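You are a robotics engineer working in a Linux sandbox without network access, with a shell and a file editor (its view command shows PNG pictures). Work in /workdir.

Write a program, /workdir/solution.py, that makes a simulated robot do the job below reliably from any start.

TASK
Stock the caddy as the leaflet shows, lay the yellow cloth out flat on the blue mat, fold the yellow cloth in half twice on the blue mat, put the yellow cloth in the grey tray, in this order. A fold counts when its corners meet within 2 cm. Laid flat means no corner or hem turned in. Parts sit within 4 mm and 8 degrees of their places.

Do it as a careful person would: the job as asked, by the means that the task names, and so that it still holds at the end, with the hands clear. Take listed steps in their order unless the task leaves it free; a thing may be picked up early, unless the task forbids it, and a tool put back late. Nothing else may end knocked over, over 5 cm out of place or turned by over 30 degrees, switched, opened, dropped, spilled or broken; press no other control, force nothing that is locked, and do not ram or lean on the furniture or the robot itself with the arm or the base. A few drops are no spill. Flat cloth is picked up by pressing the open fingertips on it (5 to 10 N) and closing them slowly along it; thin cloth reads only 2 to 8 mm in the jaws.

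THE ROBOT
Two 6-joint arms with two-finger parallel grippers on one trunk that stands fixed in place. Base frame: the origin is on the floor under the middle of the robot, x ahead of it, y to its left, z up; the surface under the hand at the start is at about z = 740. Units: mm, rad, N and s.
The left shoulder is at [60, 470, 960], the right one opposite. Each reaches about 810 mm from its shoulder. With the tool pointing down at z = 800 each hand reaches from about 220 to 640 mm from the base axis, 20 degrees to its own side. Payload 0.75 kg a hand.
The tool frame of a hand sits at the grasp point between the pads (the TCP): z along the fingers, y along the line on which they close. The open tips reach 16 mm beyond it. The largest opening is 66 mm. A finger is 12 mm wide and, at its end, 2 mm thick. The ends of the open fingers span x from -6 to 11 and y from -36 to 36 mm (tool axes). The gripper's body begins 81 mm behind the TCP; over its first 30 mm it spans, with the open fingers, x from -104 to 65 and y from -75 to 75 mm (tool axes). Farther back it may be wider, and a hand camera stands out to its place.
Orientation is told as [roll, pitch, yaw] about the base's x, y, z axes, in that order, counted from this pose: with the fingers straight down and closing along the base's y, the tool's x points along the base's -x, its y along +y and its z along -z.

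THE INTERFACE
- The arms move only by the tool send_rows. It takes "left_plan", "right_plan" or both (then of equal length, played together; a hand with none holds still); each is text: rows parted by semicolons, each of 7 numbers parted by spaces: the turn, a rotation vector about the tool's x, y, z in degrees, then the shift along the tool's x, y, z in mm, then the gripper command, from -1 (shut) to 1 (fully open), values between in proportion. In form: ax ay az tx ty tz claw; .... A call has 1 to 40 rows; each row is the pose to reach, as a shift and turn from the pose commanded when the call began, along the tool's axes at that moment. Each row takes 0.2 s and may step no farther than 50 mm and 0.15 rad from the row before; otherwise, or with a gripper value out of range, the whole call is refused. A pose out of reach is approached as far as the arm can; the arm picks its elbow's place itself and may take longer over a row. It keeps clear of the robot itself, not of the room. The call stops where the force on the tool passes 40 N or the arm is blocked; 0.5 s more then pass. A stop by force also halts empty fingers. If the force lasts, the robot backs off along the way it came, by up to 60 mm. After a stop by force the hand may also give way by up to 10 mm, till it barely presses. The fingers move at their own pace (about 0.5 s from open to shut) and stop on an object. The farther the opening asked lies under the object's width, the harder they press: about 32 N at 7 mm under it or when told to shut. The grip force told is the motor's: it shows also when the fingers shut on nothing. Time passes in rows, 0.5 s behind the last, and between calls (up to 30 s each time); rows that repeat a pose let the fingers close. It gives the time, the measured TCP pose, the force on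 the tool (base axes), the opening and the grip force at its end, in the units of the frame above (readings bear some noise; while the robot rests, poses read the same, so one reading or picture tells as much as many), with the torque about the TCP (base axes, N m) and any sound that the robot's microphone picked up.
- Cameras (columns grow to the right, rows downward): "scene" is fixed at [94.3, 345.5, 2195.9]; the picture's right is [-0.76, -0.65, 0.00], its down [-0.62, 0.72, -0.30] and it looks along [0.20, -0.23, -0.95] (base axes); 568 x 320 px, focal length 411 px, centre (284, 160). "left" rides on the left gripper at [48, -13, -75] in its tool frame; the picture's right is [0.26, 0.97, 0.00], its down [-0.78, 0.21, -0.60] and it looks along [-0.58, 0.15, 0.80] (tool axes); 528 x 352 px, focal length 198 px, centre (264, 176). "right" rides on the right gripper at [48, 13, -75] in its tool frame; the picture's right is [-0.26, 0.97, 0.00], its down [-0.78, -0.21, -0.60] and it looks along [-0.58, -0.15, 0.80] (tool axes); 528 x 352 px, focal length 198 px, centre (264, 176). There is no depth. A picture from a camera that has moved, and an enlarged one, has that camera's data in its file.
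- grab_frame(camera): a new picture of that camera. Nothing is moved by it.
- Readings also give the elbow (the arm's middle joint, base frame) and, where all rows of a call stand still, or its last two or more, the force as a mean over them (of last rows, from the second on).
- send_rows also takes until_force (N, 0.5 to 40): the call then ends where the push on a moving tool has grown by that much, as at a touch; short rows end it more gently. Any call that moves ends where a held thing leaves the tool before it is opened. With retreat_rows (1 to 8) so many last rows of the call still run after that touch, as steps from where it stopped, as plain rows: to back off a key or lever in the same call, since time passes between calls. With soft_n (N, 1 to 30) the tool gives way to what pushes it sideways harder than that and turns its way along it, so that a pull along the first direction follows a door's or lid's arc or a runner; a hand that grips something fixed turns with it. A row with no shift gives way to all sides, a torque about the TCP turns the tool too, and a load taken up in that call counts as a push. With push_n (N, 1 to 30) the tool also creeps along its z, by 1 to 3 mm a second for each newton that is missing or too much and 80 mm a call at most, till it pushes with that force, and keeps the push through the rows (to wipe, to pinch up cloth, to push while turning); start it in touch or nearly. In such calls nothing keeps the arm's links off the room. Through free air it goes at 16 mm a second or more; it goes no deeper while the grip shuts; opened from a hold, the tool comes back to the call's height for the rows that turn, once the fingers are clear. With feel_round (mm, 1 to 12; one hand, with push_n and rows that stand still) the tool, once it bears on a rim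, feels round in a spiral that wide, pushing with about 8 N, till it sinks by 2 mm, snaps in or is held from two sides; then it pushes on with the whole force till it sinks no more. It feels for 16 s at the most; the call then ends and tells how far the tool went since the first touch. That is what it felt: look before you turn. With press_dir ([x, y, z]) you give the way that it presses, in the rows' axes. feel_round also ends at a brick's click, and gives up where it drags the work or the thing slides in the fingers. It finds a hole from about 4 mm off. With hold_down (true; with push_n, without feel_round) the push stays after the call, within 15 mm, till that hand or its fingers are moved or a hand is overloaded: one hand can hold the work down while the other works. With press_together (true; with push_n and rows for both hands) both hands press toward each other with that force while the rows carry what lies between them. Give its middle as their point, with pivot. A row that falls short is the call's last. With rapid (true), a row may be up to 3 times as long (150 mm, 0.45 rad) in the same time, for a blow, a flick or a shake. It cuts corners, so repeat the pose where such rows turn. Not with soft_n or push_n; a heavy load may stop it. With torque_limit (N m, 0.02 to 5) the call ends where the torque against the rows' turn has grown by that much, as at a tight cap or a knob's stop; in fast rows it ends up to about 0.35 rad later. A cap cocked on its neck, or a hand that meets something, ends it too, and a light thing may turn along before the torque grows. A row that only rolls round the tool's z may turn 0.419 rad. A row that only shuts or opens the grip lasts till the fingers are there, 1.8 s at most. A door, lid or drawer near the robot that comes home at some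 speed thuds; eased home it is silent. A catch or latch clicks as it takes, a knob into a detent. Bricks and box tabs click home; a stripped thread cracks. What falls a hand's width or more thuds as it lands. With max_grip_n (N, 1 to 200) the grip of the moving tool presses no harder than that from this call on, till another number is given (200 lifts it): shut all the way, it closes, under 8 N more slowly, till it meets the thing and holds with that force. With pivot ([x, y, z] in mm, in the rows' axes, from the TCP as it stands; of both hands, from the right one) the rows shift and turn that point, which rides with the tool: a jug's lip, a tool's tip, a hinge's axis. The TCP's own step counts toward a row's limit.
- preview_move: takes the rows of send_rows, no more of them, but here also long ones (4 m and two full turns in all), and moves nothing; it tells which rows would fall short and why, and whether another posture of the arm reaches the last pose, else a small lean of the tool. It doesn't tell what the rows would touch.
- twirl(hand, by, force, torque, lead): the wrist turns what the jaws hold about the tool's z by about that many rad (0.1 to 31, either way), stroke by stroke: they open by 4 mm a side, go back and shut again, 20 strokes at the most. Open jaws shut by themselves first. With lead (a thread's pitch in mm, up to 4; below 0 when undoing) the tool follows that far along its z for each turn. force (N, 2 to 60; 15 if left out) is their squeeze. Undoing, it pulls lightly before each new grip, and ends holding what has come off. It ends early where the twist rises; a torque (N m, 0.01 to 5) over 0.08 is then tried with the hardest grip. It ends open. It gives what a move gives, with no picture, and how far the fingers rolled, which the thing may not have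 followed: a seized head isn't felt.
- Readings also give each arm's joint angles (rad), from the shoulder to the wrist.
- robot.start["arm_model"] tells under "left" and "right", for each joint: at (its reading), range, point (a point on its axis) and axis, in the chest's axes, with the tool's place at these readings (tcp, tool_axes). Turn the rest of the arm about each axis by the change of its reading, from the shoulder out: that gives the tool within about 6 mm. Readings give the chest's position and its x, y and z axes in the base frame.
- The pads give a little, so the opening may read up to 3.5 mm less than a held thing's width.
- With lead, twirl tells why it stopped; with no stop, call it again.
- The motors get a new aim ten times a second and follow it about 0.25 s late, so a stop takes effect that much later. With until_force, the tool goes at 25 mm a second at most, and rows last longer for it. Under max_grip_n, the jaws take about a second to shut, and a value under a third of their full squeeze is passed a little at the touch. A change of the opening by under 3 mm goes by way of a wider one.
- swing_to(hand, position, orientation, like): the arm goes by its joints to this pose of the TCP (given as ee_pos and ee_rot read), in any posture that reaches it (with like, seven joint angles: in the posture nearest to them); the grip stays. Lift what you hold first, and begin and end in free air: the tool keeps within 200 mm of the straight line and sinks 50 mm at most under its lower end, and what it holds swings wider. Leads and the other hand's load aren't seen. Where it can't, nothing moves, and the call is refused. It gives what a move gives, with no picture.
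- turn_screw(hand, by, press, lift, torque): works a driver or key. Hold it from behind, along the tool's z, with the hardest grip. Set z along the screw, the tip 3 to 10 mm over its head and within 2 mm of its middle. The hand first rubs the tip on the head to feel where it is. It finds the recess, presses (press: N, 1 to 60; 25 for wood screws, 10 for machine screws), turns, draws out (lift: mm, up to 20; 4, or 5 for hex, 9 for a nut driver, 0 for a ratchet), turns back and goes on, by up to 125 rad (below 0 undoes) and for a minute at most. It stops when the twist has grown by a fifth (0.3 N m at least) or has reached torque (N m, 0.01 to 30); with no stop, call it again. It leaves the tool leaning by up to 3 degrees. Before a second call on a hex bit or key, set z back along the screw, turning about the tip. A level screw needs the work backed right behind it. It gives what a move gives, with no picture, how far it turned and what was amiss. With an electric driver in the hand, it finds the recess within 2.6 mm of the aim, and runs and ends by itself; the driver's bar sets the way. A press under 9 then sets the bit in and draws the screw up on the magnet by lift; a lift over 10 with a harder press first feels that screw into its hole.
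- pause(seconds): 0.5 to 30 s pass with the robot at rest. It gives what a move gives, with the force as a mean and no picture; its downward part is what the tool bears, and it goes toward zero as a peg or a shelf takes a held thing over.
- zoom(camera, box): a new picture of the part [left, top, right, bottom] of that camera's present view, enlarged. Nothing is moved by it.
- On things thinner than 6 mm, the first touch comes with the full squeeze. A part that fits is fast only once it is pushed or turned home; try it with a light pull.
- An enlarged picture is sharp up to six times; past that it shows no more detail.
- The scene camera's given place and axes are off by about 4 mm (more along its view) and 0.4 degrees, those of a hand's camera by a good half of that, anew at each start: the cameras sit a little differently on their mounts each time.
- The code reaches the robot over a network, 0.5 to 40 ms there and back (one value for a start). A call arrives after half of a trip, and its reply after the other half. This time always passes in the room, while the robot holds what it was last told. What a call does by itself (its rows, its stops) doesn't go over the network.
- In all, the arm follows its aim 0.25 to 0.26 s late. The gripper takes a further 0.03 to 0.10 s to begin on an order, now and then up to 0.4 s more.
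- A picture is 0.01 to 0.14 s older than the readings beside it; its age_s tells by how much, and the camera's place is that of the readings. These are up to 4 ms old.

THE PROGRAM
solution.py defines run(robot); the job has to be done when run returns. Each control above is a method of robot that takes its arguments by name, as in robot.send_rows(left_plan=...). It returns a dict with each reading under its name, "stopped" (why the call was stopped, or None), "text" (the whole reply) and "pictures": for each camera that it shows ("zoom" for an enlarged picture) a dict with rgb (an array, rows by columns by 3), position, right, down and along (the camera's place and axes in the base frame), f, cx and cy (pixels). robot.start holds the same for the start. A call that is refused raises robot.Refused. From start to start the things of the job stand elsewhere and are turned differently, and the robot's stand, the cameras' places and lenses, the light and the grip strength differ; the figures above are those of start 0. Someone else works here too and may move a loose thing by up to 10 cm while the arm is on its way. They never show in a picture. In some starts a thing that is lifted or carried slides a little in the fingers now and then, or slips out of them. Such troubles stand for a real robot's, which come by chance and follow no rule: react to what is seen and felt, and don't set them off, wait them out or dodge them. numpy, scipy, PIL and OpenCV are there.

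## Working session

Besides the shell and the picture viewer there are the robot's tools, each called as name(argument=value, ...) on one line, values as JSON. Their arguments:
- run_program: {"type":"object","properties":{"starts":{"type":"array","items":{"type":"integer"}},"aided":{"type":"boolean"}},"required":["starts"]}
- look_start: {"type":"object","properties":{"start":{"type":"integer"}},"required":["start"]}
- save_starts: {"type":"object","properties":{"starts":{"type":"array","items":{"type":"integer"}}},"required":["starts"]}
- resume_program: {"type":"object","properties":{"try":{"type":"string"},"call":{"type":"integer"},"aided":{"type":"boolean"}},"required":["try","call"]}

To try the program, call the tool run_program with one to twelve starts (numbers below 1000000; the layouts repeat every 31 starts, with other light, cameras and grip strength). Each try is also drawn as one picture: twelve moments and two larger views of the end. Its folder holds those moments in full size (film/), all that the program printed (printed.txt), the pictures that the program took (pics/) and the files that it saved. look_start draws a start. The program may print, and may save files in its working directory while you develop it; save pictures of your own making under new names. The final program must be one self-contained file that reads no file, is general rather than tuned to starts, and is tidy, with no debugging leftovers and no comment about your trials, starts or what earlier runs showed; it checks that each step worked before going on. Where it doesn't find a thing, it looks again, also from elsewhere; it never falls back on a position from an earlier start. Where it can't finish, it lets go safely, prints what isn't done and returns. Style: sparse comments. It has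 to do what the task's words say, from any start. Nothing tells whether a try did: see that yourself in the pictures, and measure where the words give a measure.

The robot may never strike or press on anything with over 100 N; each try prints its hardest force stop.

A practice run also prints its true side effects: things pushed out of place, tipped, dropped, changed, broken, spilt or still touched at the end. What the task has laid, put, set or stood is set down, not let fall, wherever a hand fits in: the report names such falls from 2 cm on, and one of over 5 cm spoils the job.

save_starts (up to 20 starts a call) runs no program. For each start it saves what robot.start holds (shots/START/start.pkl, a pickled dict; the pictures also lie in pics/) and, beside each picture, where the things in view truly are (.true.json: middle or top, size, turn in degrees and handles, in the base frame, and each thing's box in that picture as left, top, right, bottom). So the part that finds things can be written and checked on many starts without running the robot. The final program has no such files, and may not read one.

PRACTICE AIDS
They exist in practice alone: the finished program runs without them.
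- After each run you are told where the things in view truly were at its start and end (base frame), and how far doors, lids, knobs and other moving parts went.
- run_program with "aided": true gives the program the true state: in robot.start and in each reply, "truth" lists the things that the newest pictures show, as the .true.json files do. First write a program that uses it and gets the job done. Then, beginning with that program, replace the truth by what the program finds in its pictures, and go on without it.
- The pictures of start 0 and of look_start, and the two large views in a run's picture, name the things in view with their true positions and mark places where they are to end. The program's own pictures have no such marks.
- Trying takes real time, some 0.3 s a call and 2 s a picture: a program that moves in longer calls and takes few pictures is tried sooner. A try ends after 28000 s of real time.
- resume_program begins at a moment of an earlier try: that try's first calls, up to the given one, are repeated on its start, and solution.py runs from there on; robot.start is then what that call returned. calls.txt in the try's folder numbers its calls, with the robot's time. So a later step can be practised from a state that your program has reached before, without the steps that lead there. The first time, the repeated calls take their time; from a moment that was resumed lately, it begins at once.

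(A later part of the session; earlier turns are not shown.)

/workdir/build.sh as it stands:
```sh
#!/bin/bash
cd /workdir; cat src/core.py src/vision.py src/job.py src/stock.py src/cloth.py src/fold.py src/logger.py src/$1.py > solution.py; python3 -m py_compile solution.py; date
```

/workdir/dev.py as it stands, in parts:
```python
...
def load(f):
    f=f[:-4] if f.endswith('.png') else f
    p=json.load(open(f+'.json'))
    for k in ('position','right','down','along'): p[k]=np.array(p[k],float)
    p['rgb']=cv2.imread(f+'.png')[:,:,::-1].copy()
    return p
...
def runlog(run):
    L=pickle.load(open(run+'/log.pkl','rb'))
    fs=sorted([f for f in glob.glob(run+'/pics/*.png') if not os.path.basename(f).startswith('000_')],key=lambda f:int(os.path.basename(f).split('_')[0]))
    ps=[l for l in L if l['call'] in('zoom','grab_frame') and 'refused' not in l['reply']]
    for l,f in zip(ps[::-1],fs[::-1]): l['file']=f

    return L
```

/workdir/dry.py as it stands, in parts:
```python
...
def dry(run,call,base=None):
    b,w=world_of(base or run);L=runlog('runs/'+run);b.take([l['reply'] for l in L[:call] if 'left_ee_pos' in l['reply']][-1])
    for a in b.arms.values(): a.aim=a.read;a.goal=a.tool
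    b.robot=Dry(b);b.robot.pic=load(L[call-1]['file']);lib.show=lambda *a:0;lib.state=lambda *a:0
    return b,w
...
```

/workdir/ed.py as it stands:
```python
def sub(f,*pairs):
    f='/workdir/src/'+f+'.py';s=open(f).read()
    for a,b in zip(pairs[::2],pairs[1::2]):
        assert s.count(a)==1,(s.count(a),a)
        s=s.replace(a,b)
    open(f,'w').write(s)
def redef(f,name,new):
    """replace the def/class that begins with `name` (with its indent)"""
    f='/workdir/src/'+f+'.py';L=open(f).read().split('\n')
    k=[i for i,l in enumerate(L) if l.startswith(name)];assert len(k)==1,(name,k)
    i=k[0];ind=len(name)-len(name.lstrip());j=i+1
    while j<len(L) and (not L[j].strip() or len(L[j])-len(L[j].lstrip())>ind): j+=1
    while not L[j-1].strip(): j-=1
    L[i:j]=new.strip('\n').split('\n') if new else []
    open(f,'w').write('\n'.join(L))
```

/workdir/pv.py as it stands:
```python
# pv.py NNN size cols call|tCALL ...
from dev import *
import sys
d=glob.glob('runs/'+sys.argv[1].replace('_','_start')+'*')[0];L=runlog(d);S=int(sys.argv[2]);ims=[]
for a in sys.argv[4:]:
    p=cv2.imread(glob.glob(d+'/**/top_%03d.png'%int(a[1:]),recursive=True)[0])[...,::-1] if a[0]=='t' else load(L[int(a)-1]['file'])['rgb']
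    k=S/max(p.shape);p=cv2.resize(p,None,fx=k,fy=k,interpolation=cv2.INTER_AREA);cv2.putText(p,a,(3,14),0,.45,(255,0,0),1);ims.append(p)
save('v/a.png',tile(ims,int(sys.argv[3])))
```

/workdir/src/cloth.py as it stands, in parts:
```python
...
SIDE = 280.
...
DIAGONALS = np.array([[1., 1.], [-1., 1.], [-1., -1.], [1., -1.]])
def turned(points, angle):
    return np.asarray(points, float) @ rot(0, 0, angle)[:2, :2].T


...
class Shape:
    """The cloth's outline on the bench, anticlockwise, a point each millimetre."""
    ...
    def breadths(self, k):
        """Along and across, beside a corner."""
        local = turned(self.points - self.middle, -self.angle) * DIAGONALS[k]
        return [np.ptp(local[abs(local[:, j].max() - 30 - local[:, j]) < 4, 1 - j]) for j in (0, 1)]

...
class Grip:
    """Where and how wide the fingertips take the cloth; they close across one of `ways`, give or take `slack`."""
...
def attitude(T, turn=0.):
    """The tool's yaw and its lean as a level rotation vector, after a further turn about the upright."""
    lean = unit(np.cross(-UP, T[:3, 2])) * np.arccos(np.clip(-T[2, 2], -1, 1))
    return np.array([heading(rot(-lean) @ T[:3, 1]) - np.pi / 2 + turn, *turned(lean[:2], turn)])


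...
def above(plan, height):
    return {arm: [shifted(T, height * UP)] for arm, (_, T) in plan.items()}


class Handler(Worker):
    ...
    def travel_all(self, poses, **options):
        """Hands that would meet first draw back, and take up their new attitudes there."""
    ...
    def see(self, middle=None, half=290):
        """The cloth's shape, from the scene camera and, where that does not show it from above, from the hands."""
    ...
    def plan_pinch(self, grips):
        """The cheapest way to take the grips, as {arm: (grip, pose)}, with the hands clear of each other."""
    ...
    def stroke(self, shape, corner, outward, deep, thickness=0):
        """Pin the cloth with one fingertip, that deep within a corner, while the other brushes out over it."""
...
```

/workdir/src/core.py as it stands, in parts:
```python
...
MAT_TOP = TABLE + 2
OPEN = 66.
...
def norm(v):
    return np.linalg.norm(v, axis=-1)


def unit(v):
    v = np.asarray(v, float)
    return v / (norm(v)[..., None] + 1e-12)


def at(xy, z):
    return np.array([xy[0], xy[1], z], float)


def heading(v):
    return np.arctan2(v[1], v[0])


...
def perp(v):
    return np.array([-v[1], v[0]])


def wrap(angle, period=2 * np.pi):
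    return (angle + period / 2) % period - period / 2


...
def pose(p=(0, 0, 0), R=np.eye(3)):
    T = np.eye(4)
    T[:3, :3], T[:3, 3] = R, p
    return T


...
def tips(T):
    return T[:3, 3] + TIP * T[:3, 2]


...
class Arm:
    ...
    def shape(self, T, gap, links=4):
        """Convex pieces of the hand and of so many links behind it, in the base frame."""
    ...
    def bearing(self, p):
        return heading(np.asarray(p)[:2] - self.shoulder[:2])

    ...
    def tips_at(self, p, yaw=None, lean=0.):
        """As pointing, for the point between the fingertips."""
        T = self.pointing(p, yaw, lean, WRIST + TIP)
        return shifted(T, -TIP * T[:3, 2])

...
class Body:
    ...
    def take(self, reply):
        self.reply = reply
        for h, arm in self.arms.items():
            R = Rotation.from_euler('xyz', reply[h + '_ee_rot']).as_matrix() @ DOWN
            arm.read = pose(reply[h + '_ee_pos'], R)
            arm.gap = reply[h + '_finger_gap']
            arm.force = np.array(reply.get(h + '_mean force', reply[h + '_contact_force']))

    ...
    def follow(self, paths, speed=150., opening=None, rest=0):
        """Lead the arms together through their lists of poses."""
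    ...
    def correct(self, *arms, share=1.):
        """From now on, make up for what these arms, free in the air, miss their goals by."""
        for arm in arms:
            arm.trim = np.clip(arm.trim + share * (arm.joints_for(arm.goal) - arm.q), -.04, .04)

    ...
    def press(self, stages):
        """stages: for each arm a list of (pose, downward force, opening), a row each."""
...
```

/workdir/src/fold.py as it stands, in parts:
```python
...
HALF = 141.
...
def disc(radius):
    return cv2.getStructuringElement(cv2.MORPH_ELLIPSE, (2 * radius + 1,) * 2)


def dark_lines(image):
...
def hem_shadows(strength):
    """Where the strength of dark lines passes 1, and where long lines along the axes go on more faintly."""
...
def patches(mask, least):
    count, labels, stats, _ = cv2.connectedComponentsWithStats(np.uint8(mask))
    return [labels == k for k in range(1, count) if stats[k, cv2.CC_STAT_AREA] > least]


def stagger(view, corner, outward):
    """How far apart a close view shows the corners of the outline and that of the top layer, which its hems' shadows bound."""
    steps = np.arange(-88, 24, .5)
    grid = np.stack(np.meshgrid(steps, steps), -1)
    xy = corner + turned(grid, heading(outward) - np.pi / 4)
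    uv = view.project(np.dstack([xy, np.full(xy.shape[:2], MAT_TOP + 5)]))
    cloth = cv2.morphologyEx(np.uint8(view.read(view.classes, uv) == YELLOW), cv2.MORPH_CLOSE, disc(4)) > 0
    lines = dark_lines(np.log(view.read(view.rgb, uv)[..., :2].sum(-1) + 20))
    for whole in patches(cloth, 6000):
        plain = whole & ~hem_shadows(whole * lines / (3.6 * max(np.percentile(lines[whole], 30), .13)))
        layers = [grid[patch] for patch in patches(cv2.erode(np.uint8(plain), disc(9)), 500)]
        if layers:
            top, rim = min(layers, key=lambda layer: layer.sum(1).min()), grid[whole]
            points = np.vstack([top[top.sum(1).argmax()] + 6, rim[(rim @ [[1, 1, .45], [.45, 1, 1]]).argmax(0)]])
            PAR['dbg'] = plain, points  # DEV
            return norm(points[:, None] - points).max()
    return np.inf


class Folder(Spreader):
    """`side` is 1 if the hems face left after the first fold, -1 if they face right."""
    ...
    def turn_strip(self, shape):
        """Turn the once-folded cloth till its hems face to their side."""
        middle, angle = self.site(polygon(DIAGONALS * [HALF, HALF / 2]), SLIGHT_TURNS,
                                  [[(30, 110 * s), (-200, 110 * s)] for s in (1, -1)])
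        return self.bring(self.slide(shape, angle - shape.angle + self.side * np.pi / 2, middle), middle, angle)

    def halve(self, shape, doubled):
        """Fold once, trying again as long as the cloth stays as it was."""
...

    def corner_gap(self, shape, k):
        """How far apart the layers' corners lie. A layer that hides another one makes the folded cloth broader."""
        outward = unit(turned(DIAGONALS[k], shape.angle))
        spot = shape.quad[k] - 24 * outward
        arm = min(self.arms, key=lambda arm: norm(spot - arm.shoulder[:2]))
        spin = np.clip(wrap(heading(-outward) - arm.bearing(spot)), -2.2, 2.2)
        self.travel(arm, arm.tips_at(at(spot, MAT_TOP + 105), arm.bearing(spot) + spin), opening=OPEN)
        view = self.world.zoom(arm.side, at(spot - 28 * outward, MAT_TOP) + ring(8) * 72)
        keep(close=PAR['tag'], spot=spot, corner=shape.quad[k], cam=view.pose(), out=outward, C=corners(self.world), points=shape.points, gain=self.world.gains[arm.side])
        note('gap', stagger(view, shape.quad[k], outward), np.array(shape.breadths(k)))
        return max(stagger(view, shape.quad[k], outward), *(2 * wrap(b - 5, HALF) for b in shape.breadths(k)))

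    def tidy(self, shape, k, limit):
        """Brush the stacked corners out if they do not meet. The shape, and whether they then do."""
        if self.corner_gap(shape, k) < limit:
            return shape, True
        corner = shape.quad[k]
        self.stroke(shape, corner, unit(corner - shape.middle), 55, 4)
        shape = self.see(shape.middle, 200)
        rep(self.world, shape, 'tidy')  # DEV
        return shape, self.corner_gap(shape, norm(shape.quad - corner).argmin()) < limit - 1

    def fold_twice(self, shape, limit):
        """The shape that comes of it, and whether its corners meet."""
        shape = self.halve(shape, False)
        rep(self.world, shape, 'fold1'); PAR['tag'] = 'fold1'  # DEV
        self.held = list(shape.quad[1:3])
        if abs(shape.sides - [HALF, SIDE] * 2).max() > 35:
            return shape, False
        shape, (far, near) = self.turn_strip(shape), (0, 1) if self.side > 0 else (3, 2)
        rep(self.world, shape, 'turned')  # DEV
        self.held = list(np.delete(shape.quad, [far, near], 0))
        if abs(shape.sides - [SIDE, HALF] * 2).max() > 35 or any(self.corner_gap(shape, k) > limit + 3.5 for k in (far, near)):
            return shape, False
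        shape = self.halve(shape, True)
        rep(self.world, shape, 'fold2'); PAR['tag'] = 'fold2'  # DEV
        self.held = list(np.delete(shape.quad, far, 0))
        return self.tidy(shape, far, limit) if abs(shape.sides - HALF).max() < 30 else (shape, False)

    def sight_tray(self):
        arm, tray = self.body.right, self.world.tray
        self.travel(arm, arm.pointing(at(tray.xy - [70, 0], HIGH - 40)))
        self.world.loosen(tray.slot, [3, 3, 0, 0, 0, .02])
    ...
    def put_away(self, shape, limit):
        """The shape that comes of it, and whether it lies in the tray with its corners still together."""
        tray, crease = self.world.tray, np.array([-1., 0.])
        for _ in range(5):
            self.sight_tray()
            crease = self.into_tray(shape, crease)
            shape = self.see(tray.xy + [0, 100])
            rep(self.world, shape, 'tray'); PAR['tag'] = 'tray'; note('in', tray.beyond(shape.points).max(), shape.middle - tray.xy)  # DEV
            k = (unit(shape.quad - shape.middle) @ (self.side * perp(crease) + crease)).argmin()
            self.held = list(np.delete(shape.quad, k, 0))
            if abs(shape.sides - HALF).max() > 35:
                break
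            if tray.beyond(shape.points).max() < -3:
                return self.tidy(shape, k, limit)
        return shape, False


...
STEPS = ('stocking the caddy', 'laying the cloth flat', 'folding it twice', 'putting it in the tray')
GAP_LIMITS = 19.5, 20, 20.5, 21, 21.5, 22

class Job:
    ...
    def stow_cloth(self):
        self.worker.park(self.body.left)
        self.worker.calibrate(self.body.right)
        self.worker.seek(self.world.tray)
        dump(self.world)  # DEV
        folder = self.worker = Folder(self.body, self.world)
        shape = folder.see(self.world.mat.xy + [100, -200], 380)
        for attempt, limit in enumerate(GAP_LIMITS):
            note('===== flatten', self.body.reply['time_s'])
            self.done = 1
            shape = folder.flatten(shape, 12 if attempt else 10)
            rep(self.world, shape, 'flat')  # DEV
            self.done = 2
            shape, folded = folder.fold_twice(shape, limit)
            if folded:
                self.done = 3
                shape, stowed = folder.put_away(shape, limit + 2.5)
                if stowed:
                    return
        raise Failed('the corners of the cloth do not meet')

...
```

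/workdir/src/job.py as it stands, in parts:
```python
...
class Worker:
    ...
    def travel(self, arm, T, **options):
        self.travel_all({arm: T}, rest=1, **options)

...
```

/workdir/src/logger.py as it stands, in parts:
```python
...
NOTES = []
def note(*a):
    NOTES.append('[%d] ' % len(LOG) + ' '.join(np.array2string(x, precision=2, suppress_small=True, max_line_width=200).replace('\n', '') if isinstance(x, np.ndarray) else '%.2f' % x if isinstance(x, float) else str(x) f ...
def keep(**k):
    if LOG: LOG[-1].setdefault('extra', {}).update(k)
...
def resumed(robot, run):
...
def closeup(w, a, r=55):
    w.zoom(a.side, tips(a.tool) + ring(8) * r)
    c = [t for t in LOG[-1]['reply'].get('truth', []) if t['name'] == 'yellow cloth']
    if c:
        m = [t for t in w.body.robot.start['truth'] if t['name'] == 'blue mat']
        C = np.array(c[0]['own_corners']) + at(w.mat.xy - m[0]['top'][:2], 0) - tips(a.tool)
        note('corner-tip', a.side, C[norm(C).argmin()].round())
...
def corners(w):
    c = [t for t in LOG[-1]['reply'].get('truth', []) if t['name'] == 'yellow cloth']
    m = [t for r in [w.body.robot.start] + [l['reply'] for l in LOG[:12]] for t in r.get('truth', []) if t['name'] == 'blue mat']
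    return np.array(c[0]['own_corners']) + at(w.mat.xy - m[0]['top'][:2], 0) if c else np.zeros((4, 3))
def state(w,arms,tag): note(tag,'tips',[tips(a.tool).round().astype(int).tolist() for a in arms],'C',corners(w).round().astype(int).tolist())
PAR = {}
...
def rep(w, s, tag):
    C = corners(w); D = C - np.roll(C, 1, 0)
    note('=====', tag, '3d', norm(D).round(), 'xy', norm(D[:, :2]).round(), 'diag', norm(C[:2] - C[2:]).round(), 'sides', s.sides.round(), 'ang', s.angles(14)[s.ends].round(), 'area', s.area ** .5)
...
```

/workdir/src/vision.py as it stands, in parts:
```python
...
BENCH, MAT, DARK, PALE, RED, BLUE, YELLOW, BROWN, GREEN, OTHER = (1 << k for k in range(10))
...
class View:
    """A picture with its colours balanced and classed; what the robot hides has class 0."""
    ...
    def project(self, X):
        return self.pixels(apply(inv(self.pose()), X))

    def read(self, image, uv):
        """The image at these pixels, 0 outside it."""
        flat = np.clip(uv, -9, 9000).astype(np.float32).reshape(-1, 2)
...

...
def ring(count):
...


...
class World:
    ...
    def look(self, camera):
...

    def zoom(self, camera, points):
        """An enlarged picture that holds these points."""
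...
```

```bash
cd /workdir && cp src/fold.py src/fold_114.py && python3 - <<'E'
from ed import *
redef('fold','def stagger','''def layer_corners(view, corner, outward):
    """Where a close view shows the corner of the top layer, which its hems' shadows bound, and three outermost points."""
    steps, angle = np.arange(-88, 24, .5), heading(outward) - np.pi / 4
    grid = np.stack(np.meshgrid(steps, steps), -1)
    uv = view.project(np.dstack([corner + turned(grid, angle), np.full(grid.shape[:2], MAT_TOP + 5)]))
    cloth = cv2.morphologyEx(np.uint8(view.read(view.classes, uv) == YELLOW), cv2.MORPH_CLOSE, disc(4)) > 0
    lines = dark_lines(np.log(view.read(view.rgb, uv)[..., :2].sum(-1) + 20))
    for whole in patches(cloth, 6000):
        plain = whole & ~hem_shadows(whole * lines / (3.6 * max(np.percentile(lines[whole], 30), .13)))
        layers = [grid[patch] for patch in patches(cv2.erode(np.uint8(plain), disc(9)), 500)]
        if layers:
            top, rim = min(layers, key=lambda layer: layer.sum(1).min()), grid[whole]
            points = np.vstack([top[top.sum(1).argmax()] + 6, rim[(rim @ [[1, 1, .45], [1, .45, 1]]).argmax(0)]])
            PAR['dbg'] = plain, points  # DEV
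            return corner + turned(points, angle)''')
sub('fold','''        """How far apart the layers' corners lie. A layer that hides another one makes the folded cloth broader."""''',
'''        """How far apart the layers' corners lie, and where. A layer that hides another one makes the folded cloth broader."""''',
'''        note('gap', stagger(view, shape.quad[k], outward), np.array(shape.breadths(k)))
        return max(stagger(view, shape.quad[k], outward), *(2 * wrap(b - 5, HALF) for b in shape.breadths(k)))
''','''        points = layer_corners(view, shape.quad[k], outward)
        if points is None:
            return np.inf, shape.quad[[k, k]]
        note('gap', norm(points[:, None] - points).max(), np.array(shape.breadths(k)), points[1] - points[0])
        return max(norm(points[:, None] - points).max(), *(2 * wrap(b - 5, HALF) for b in shape.breadths(k))), points[:2]

    def draw_out(self, shape, top, rim, outward):
        """One fingertip pins the layers that stick out, while the other draws the top one toward it."""
        way, short = unit(rim - top), norm(rim - top)
        opening = short + 20 * outward @ way
        plan = self.plan_pinch([Grip(shape, top - 26 * outward + opening / 2 * way, [perp(way)], opening, .3, -1.5 * way)])
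        if plan:
            self.travel_all({arm: path[0] for arm, path in above(plan, 35).items()}, opening=opening, rest=1)
            self.body.correct(*plan)
            self.body.follow(above(plan, 5), speed=60)
            closing = opening - np.linspace(0, PAR['share'] * short, 1 + int(PAR['share'] * short / 3.4))
            self.body.press({arm: [(arm.goal, PAR['force'], o) for o in (opening, opening, opening)] for arm in plan})  # DEV
            state(self.world, plan, 'pressed'); closeup(self.world, list(plan)[0])  # DEV
            self.body.press({arm: [(arm.goal, PAR['force'], o) for o in (opening, opening, *closing, closing[-1])] for arm in plan})
            state(self.world, plan, 'drawn'); closeup(self.world, list(plan)[0])  # DEV
            self.body.follow(above(plan, 45), speed=70)
''',"if self.corner_gap(shape, k) < limit:","if self.corner_gap(shape, k)[0] < limit:",
".argmin()) < limit - 1",".argmin())[0] < limit - 1","self.corner_gap(shape, k) > limit + 3.5","self.corner_gap(shape, k)[0] > limit + 3.5")
E
cat > src/exp32.py <<'E'


PAR.update(tag='tray', share=.65, force=9)
@logged
def run(robot):
    b, w, _ = resumed(robot, '114_start254')
    f = Folder(b, w)
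    for n in range(2):
        s = f.see(w.tray.xy, 200); rep(w, s, 'tray')
        k = norm(s.quad - corners(w).mean(0)[:2]).argmin()
        g, P = f.corner_gap(s, k)
        if n == 0: f.draw_out(s, *P, unit(turned(DIAGONALS[k], s.angle)))
    print('\n'.join(n[:170] for n in NOTES if 'site' not in n and 'corner-tip' not in n and '====' not in n))
E
./build.sh exp32; cat > t6.py <<'E'
from dry import *
L=runlog('runs/114_start254');b,w=dry('114_start254',349);f=Folder(b,w);s=Shape([w.look('scene')],w.tray.xy+[0,100],290)
lib.closeup=lambda *a:0;PAR.update(tag='tray', share=.65, force=9);e=L[350]['extra'];b.take(L[349]['reply'])
P=layer_corners(View(w,'right',load(L[350]['file'])),e['corner'],e['out']);print(P,e['C']);f.draw_out(s,*P[:2],e['out']);print(tips(b.right.goal),b.right.opening,np.degrees(attitude(b.right.goal)))
E
python3 t6.py
```

```text
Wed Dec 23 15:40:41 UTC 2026
[[ 432.43 -314.81]
 [ 433.43 -295.73]
 [ 433.98 -296.71]
 [ 432.9  -295.26]] [[ 425.86 -292.68  746.  ]
 [ 434.86 -292.68  746.  ]
 [ 433.86 -315.68  748.  ]
 [ 430.86 -294.68  745.  ]]
[ 415.95 -316.84  789.75] 22.23163802522789 [-2.99 -2.48  0.13]
```

resume_program(try="114_start254", call=351, aided=true)

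```text
start 254: the program ran to its end; ended at 617 s after 18 calls; force stops 0; side effects: none; picture: runs/115_start254/film.png
truly, at the start (base frame, mm): cleaning caddy middle [384.0, 315.0, 757.0], turned 178.0 degrees; alcohol dispenser middle [609.0, 276.0, 789.0], turned 121.0 degrees; flux remover can middle [727.0, 336.0, 802.0], turned -114.0 degrees; lacquer bottle middle [476.0, 53.0, 788.0], turned 116.0 degrees; swab tube middle [520.0, 231.0, 792.0], turned 147.0 degrees; flux bottle middle [282.0, 458.0, 790.0], turned -61.0 degrees; solder tube middle [268.0, 64.0, 782.0], turned -11.0 degrees; yellow cloth middle [624.0, -412.0, 756.0], its own corners [[578.0, -443.0, 741.0], [622.0, -503.0, 754.0], [723.0, -363.0, 741.0], [593.0, -348.0, 741.0]], 31% lying open; blue mat top [425.0, -40.0, 742.0], turned -90.0 degrees; clean tray top [358.0, -375.0, 744.0], turned -90.0 degrees; grey tray middle [358.0, -375.0, 750.0], turned -90.0 degrees
truly, at the end (base frame, mm): cleaning caddy middle [384.0, 315.0, 757.0], turned 178.0 degrees; alcohol dispenser middle [443.0, 285.0, 794.0], turned 115.0 degrees; flux remover can middle [375.0, 287.0, 807.0], turned -72.0 degrees; lacquer bottle middle [317.0, 289.0, 791.0], turned 156.0 degrees; swab tube middle [445.0, 349.0, 797.0], turned 97.0 degrees; flux bottle middle [378.0, 351.0, 795.0], turned 27.0 degrees; solder tube middle [320.0, 352.0, 785.0], turned -33.0 degrees; yellow cloth middle [369.0, -367.0, 749.0], its own corners [[423.0, -294.0, 746.0], [432.0, -293.0, 746.0], [431.0, -309.0, 750.0], [428.0, -296.0, 745.0]], 26% lying open; blue mat top [425.0, -40.0, 742.0], turned -90.0 degrees; clean tray top [358.0, -375.0, 744.0], turned -90.0 degrees; grey tray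 middle [358.0, -375.0, 750.0], turned -90.0 degrees
[5] cloth [[ 425 -292  746] [ 434 -292  746] [ 433 -315  748] [ 430 -294  745]] 0.26 776.00 area 145.73 [ 5  9 23 21]
[7] gap 20.01 [152.64 148.42] [ 0.68 19.05]
[10] pressed tips [[415, -316, 749]] C [[426, -293, 745], [435, -293, 748], [432, -315, 748], [431, -295, 744]]
[12] drawn tips [[413, -315, 748]] C [[424, -298, 745], [432, -296, 748], [430, -307, 750], [429, -300, 744]]
[16] cloth [[ 422 -293  746] [ 431 -292  746] [ 430 -308  750] [ 427 -295  745]] 0.26 775.00 area 145.08 [ 5  9 16 14]
[18] gap 14.50 [148.25 148.22] [ 0.12 14.04]
```

```bash
cd /workdir; sed -i 's/share=.65/share=.95/; s/range(2)/range(3)/; s/if n == 0/if n < 2/' src/exp32.py; ./build.sh exp32
```

```text
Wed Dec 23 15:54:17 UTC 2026
```

resume_program(try="114_start254", call=351, aided=true)

```text
start 254: the program ran to its end; ended at 638 s after 29 calls; force stops 0; side effects: none; picture: runs/116_start254/film.png
truly, at the start (base frame, mm): cleaning caddy middle [384.0, 315.0, 757.0], turned 178.0 degrees; alcohol dispenser middle [609.0, 276.0, 789.0], turned 121.0 degrees; flux remover can middle [727.0, 336.0, 802.0], turned -114.0 degrees; lacquer bottle middle [476.0, 53.0, 788.0], turned 116.0 degrees; swab tube middle [520.0, 231.0, 792.0], turned 147.0 degrees; flux bottle middle [282.0, 458.0, 790.0], turned -61.0 degrees; solder tube middle [268.0, 64.0, 782.0], turned -11.0 degrees; yellow cloth middle [624.0, -412.0, 756.0], its own corners [[578.0, -443.0, 741.0], [622.0, -503.0, 754.0], [723.0, -363.0, 741.0], [593.0, -348.0, 741.0]], 31% lying open; blue mat top [425.0, -40.0, 742.0], turned -90.0 degrees; clean tray top [358.0, -375.0, 744.0], turned -90.0 degrees; grey tray middle [358.0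, -375.0, 750.0], turned -90.0 degrees
truly, at the end (base frame, mm): cleaning caddy middle [384.0, 315.0, 757.0], turned 178.0 degrees; alcohol dispenser middle [443.0, 285.0, 794.0], turned 115.0 degrees; flux remover can middle [375.0, 287.0, 807.0], turned -72.0 degrees; lacquer bottle middle [317.0, 289.0, 791.0], turned 156.0 degrees; swab tube middle [445.0, 349.0, 797.0], turned 97.0 degrees; flux bottle middle [378.0, 351.0, 795.0], turned 27.0 degrees; solder tube middle [320.0, 352.0, 785.0], turned -33.0 degrees; yellow cloth middle [366.0, -371.0, 748.0], its own corners [[421.0, -302.0, 745.0], [430.0, -300.0, 746.0], [428.0, -308.0, 747.0], [424.0, -303.0, 745.0]], 26% lying open; blue mat top [425.0, -40.0, 742.0], turned -90.0 degrees; clean tray top [358.0, -375.0, 744.0], turned -90.0 degrees; grey tray middle [358.0, -375.0, 750.0], turned -90.0 degrees
[5] cloth [[ 425 -292  746] [ 434 -292  746] [ 433 -315  748] [ 430 -294  745]] 0.26 776.00 area 145.72 [ 5  9 23 21]
[7] gap 20.01 [152.64 148.39] [ 0.68 19.05]
[10] pressed tips [[415, -317, 749]] C [[426, -293, 745], [435, -293, 748], [432, -315, 749], [431, -295, 744]]
[12] drawn tips [[414, -315, 748]] C [[424, -300, 745], [432, -297, 747], [431, -305, 748], [429, -302, 744]]
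[16] cloth [[ 422 -298  746] [ 431 -296  746] [ 429 -307  747] [ 426 -299  745]] 0.25 774.00 area 144.17 [ 4  9 11  8]
[18] gap 8.50 [143.42 148.31] [0.66 8.03]
[21] pressed tips [[412, -315, 748]] C [[422, -299, 744], [431, -297, 748], [429, -308, 749], [427, -300, 744]]
[23] drawn tips [[412, -314, 748]] C [[422, -302, 744], [431, -300, 748], [430, -305, 750], [427, -303, 744]]
[27] cloth [[ 420 -301  745] [ 429 -299  746] [ 427 -307  747] [ 423 -302  745]] 0.26 772.00 area 143.63 [3 9 8 6]
[29] gap 6.52 [141.92 148.35] [0.74 6.04]
```

```bash
cd /workdir && python3 pv.py 116 280 5 7 11 13 18 29
```

```text
(no output)
```

View /workdir/v/a.png

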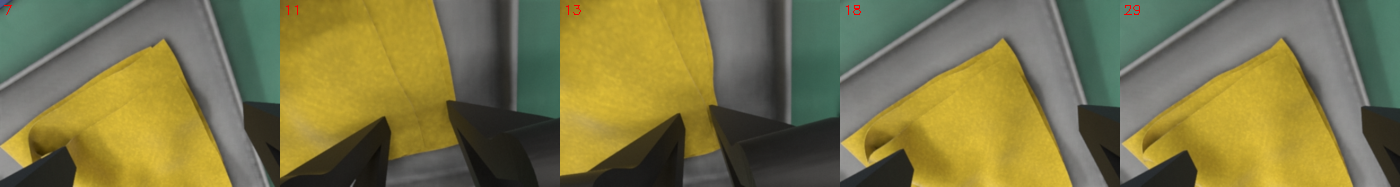

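```bash
cd /workdir && python3 - <<'E'
from ed import *
redef('fold','    def corner_gap','''    def sight_layers(self, corner, outward):
        """The top layer's corner, the way from there to the farthest other one, and how far apart they all lie."""
        spot = corner - 24 * outward
        arm = min(self.arms, key=lambda arm: norm(spot - arm.shoulder[:2]))
        spin = np.clip(wrap(heading(-outward) - arm.bearing(spot)), -2.2, 2.2)
        self.travel(arm, arm.tips_at(at(spot, MAT_TOP + 105), arm.bearing(spot) + spin), opening=OPEN)
        view = self.world.zoom(arm.side, at(spot - 28 * outward, MAT_TOP) + ring(8) * 72)
        keep(close=PAR['tag'], spot=spot, corner=corner, cam=view.pose(), out=outward, C=corners(self.world), gain=self.world.gains[arm.side])
        points = layer_corners(view, corner, outward)
        if points is None:
            return corner, outward, np.inf
        tell_gap(self.world, corner, outward, points)  # DEV
        return points[0], max(points - points[0], key=norm), norm(points[:, None] - points).max()''')
redef('fold','    def draw_out','''    def draw_out(self, shape, top, short, outward):
        """One fingertip pins the layers that stick out, while the other draws the top one toward it. False if none stick out."""
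        side, ahead = sorted((turned(outward, s * np.pi / 4) for s in (-1, 1)), key=lambda axis: axis @ short)
        if short @ ahead < 7:
            return False
        way = unit(short + max(-short @ (side + .6 * ahead), 0) * side)
        length = (short @ ahead) / (way @ ahead)
        opening, pull = min(length + 14 / (way @ ahead), OPEN), min(.9 * length, 22)
        start = top - 17 * ahead - (16 + 10 * max(way @ side, 0)) * side
        plan = self.plan_pinch([Grip(shape, start + opening / 2 * way, [perp(way)], opening, .3, -1.5 * way)])
        if plan:
            self.travel_all({arm: path[0] for arm, path in above(plan, 35).items()}, opening=opening, rest=1)
            self.body.correct(*plan)
            self.body.follow(above(plan, 5), speed=60)
            pulls = [0, 0, 0, *np.linspace(0, pull, 1 + int(pull / 3.1)), pull]
            self.body.press({arm: [(arm.goal, 9, opening - pulled) for pulled in pulls] for arm in plan})
            self.body.follow(above(plan, 45), speed=70)
            note('DO', 'draw')
        return bool(plan)''')
redef('fold','    def tidy','''    def tidy(self, shape, k, close, limit):
        """Brush and draw at the stacked corners until they are close. The shape, and whether they meet within the limit.

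        A layer that hides another one shows by making the folded cloth broader."""
        corner, outward = shape.quad[k], unit(turned(DIAGONALS[k], shape.angle))
        top, short, gap = self.sight_layers(corner, outward)
        if gap > close:
            if gap > 16:
                self.stroke(shape, corner, outward, 55, 4)
                note('DO', 'stroke')
                top, short, gap = self.sight_layers(corner, outward)
            for _ in range(3):
                if not (close < gap < 40 and self.draw_out(shape, top, short, outward)):
                    break
                top, short, gap = self.sight_layers(corner, outward)
            shape = self.see(shape.middle, 130 + int(shape.sides.max() / 2))
            k = norm(shape.quad - corner).argmin()
            rep(self.world, shape, 'tidy')  # DEV
        note('gap', gap, np.array(shape.breadths(k)))
        return shape, max(gap, *(2 * wrap(b - 6, HALF) for b in shape.breadths(k))) < limit''')
redef('fold','    def fold_twice','''    def fold_twice(self, shape, limit):
        """The shape that comes of it, and whether its corners meet."""
        shape = self.halve(shape, False)
        rep(self.world, shape, 'fold1'); PAR['tag'] = 'fold1'  # DEV
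        self.held = list(shape.quad[1:3])
        if abs(shape.sides - [HALF, SIDE] * 2).max() > 35:
            return shape, False
        shape, (far, near) = self.turn_strip(shape), (0, 1) if self.side > 0 else (3, 2)
        rep(self.world, shape, 'turned')  # DEV
        self.held = list(np.delete(shape.quad, [far, near], 0))
        if abs(shape.sides - [SIDE, HALF] * 2).max() > 35:
            return shape, False
        for k in (far, near):
            shape, meet = self.tidy(shape, k, 16, limit + 4)
            if not meet:
                return shape, False
        shape = self.halve(shape, True)
        rep(self.world, shape, 'fold2'); PAR['tag'] = 'fold2'  # DEV
        self.held = list(np.delete(shape.quad, far, 0))
        return self.tidy(shape, far, 12, limit + 1) if abs(shape.sides - HALF).max() < 35 else (shape, False)''')
sub('fold',"return self.tidy(shape, k, limit)","return self.tidy(shape, k, 12, limit)","folder.put_away(shape, limit + 2.5)","folder.put_away(shape, limit)",
"GAP_LIMITS = 19.5, 20, 20.5, 21, 21.5, 22","GAP_LIMITS = 18.5, 19, 20, 21, 22, 23")
E
cat >> src/logger.py <<'E'
def tell_gap(w, corner, out, P):
    C = corners(w); C = C[norm(C[:, :2] - corner) < 110]; d = turned(max(P - P[0], key=norm), np.pi / 4 - heading(out))
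    note('seen', '%d(%d,%d)' % (norm(P[:, None] - P).max(), *d) + ('t%d/%d' % (norm((C[:, None] - C)[..., :2]).max(), norm(C[:, None] - C).max()) if len(C) else ''))
E
cat ops.sh; cat > t6.py <<'E'
from dry import *
L=runlog('runs/114_start254');b,w=dry('114_start254',349);f=Folder(b,w);s=Shape([w.look('scene')],w.tray.xy+[0,100],290)
PAR.update(tag='tray');e=L[350]['extra'];b.take(L[349]['reply']);lib.corners=lambda w:e['C']
V=View(w,'right',load(L[350]['file']));P=layer_corners(V,e['corner'],e['out']);lib.layer_corners=lambda *a:P;f.see=lambda *a:s
print(f.tidy(s,0,12,19)[1],[n[:70] for n in NOTES])
pp=f.plan_pinch
f.plan_pinch=lambda g:print(g[0].xy-g[0].opening/2*-perp(g[0].ways[0]),g[0].xy+g[0].opening/2*-perp(g[0].ways[0]))
for d in ((20,0),(15,15),(15,-10),(10,-20),(-5,25)): print(d,end=' ');f.draw_out(s,np.zeros(2),np.array(d,float),unit([1,1]))
E
python3 t6.py
```

```text
for d in runs/$1_*; do echo -n "${d##*start}: "; grep -h "DO \|===== \|MISSED\|\] gap \|PUT BACK" $d/notes.txt | sed 's/^\[\([0-9]*\)\] ===== flatten.*/\n   @\1/; s/^\[[0-9]*\] //; s/DO //; s/===== turned.*//; s/===== flat .*/FLAT/; s/===== \([a-z0-9]*\) 3d.*xy \[\([^]]*\)\].*/\U\1\E(\2)/; s/MISSED.*/x/; s/gap \([0-9a-z]*\)[.0-9]* \[ *\([0-9]*\)[.0-9]* *\([0-9]*\).*/g\1:\2,\3/; s/\. */ /g; s/  */ /g; s/stroke/s/;s/chord/ch/' | tr '\n' ' ' | sed 's/  */ /g'; echo; done
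False ['[0] site 17.50 [430.88 -15.68] 0.00', '[0] seen 19(1,19)t24/24', '[0] stroked [-5.05 -2.13 -5.46] [0 0 0] 63.00', '[0] DO stroke', '[0] seen 19(1,19)t24/24', '[0] DO draw', '[0] seen 19(1,19)t24/24', '[0] DO draw', '[0] seen 19(1,19)t24/24', '[0] DO draw', '[0] seen 19(1,19)t24/24', '[0] ===== tidy 3d [ 5.  9. 23. 21.] xy [ 5.  9. 23. 21.] diag [24.  5.', '[0] gap 19.56 [152.97 149.14]']
(20, 0) [-17. -16.] [ 17. -16.]
(15, 15) [-17.   -23.07] [12.    5.93]
(15, -10) [-17. -16.] [ 12.  -33.4]
(10, -20) [-17. -16.] [  7.  -30.4]
(-5, 25) [-16. -17.] [-23.8  22. ]
```

```bash
cd /workdir && cat build.sh && cat src/main.py && cat ops.sh && cat strip.py
```

```text
#!/bin/bash
cd /workdir; cat src/core.py src/vision.py src/job.py src/stock.py src/cloth.py src/fold.py src/logger.py src/$1.py > solution.py; python3 -m py_compile solution.py; date
PAR.update(tmax=1400)  # DEV
@logged  # DEV
def run(robot):
    job = Job(robot)
    try:
        job.stock_caddy()
        job.stow_cloth()
        print('Done.')
    except (Failed, robot.Refused) as trouble:
        print('Stopped: %s. Not done: %s.' % (trouble, ', '.join(STEPS[job.done:])))
    job.finish()
for d in runs/$1_*; do echo -n "${d##*start}: "; grep -h "DO \|===== \|MISSED\|\] gap \|PUT BACK" $d/notes.txt | sed 's/^\[\([0-9]*\)\] ===== flatten.*/\n   @\1/; s/^\[[0-9]*\] //; s/DO //; s/===== turned.*//; s/===== flat .*/FLAT/; s/===== \([a-z0-9]*\) 3d.*xy \[\([^]]*\)\].*/\U\1\E(\2)/; s/MISSED.*/x/; s/gap \([0-9a-z]*\)[.0-9]* \[ *\([0-9]*\)[.0-9]* *\([0-9]*\).*/g\1:\2,\3/; s/\. */ /g; s/  */ /g; s/stroke/s/;s/chord/ch/' | tr '\n' ' ' | sed 's/  */ /g'; echo; done
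# builds the final solution.py from src without the development lines
import re,ast
out=[]
for f in ('core','vision','job','stock','cloth','fold','main'):
    out+=['','']*(f=='main')+[l for l in open(f'/workdir/src/{f}.py').read().split('\n') if not l.endswith('# DEV') and not re.match(r'\s*(note|keep)\(',l)]
s=re.sub(r'\n{4,}','\n\n\n','\n'.join(out)).strip()+'\n'
t=ast.parse(s);open('/workdir/solution.py','w').write(s)
for w in ('note','keep','PAR','snap','state','rep','show','dump','LOG','logged'): assert not re.search(r'(?<![\w.])%s[(\[]'%w,s),w
words=re.findall(r'\w+',s)
D={n.name for n in ast.walk(t) if isinstance(n,(ast.FunctionDef,ast.ClassDef))}|{n.id for n in ast.walk(t) if isinstance(n,ast.Name)}
print('unused',[d for d in D if words.count(d)<2 and d not in dir(__builtins__)])
A=[n for n in ast.walk(t) if isinstance(n,ast.Attribute)];print('unread',{a.attr for a in A if isinstance(a.ctx,ast.Store)}-{a.attr for a in A if isinstance(a.ctx,ast.Load)})
for fn in ast.walk(t):
    if isinstance(fn,ast.FunctionDef):
        N=[n for n in ast.walk(fn) if isinstance(n,ast.Name)];u=({n.id for n in N if isinstance(n.ctx,ast.Store)}|{a.arg for a in fn.args.args})-{n.id for n in N if isinstance(n.ctx,ast.Load)}-{'_','self'}
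        if u: print('local',fn.name,u)
print(len(s.split('\n')),'lines; longest',sorted(map(len,s.split('\n')))[-5:])
```

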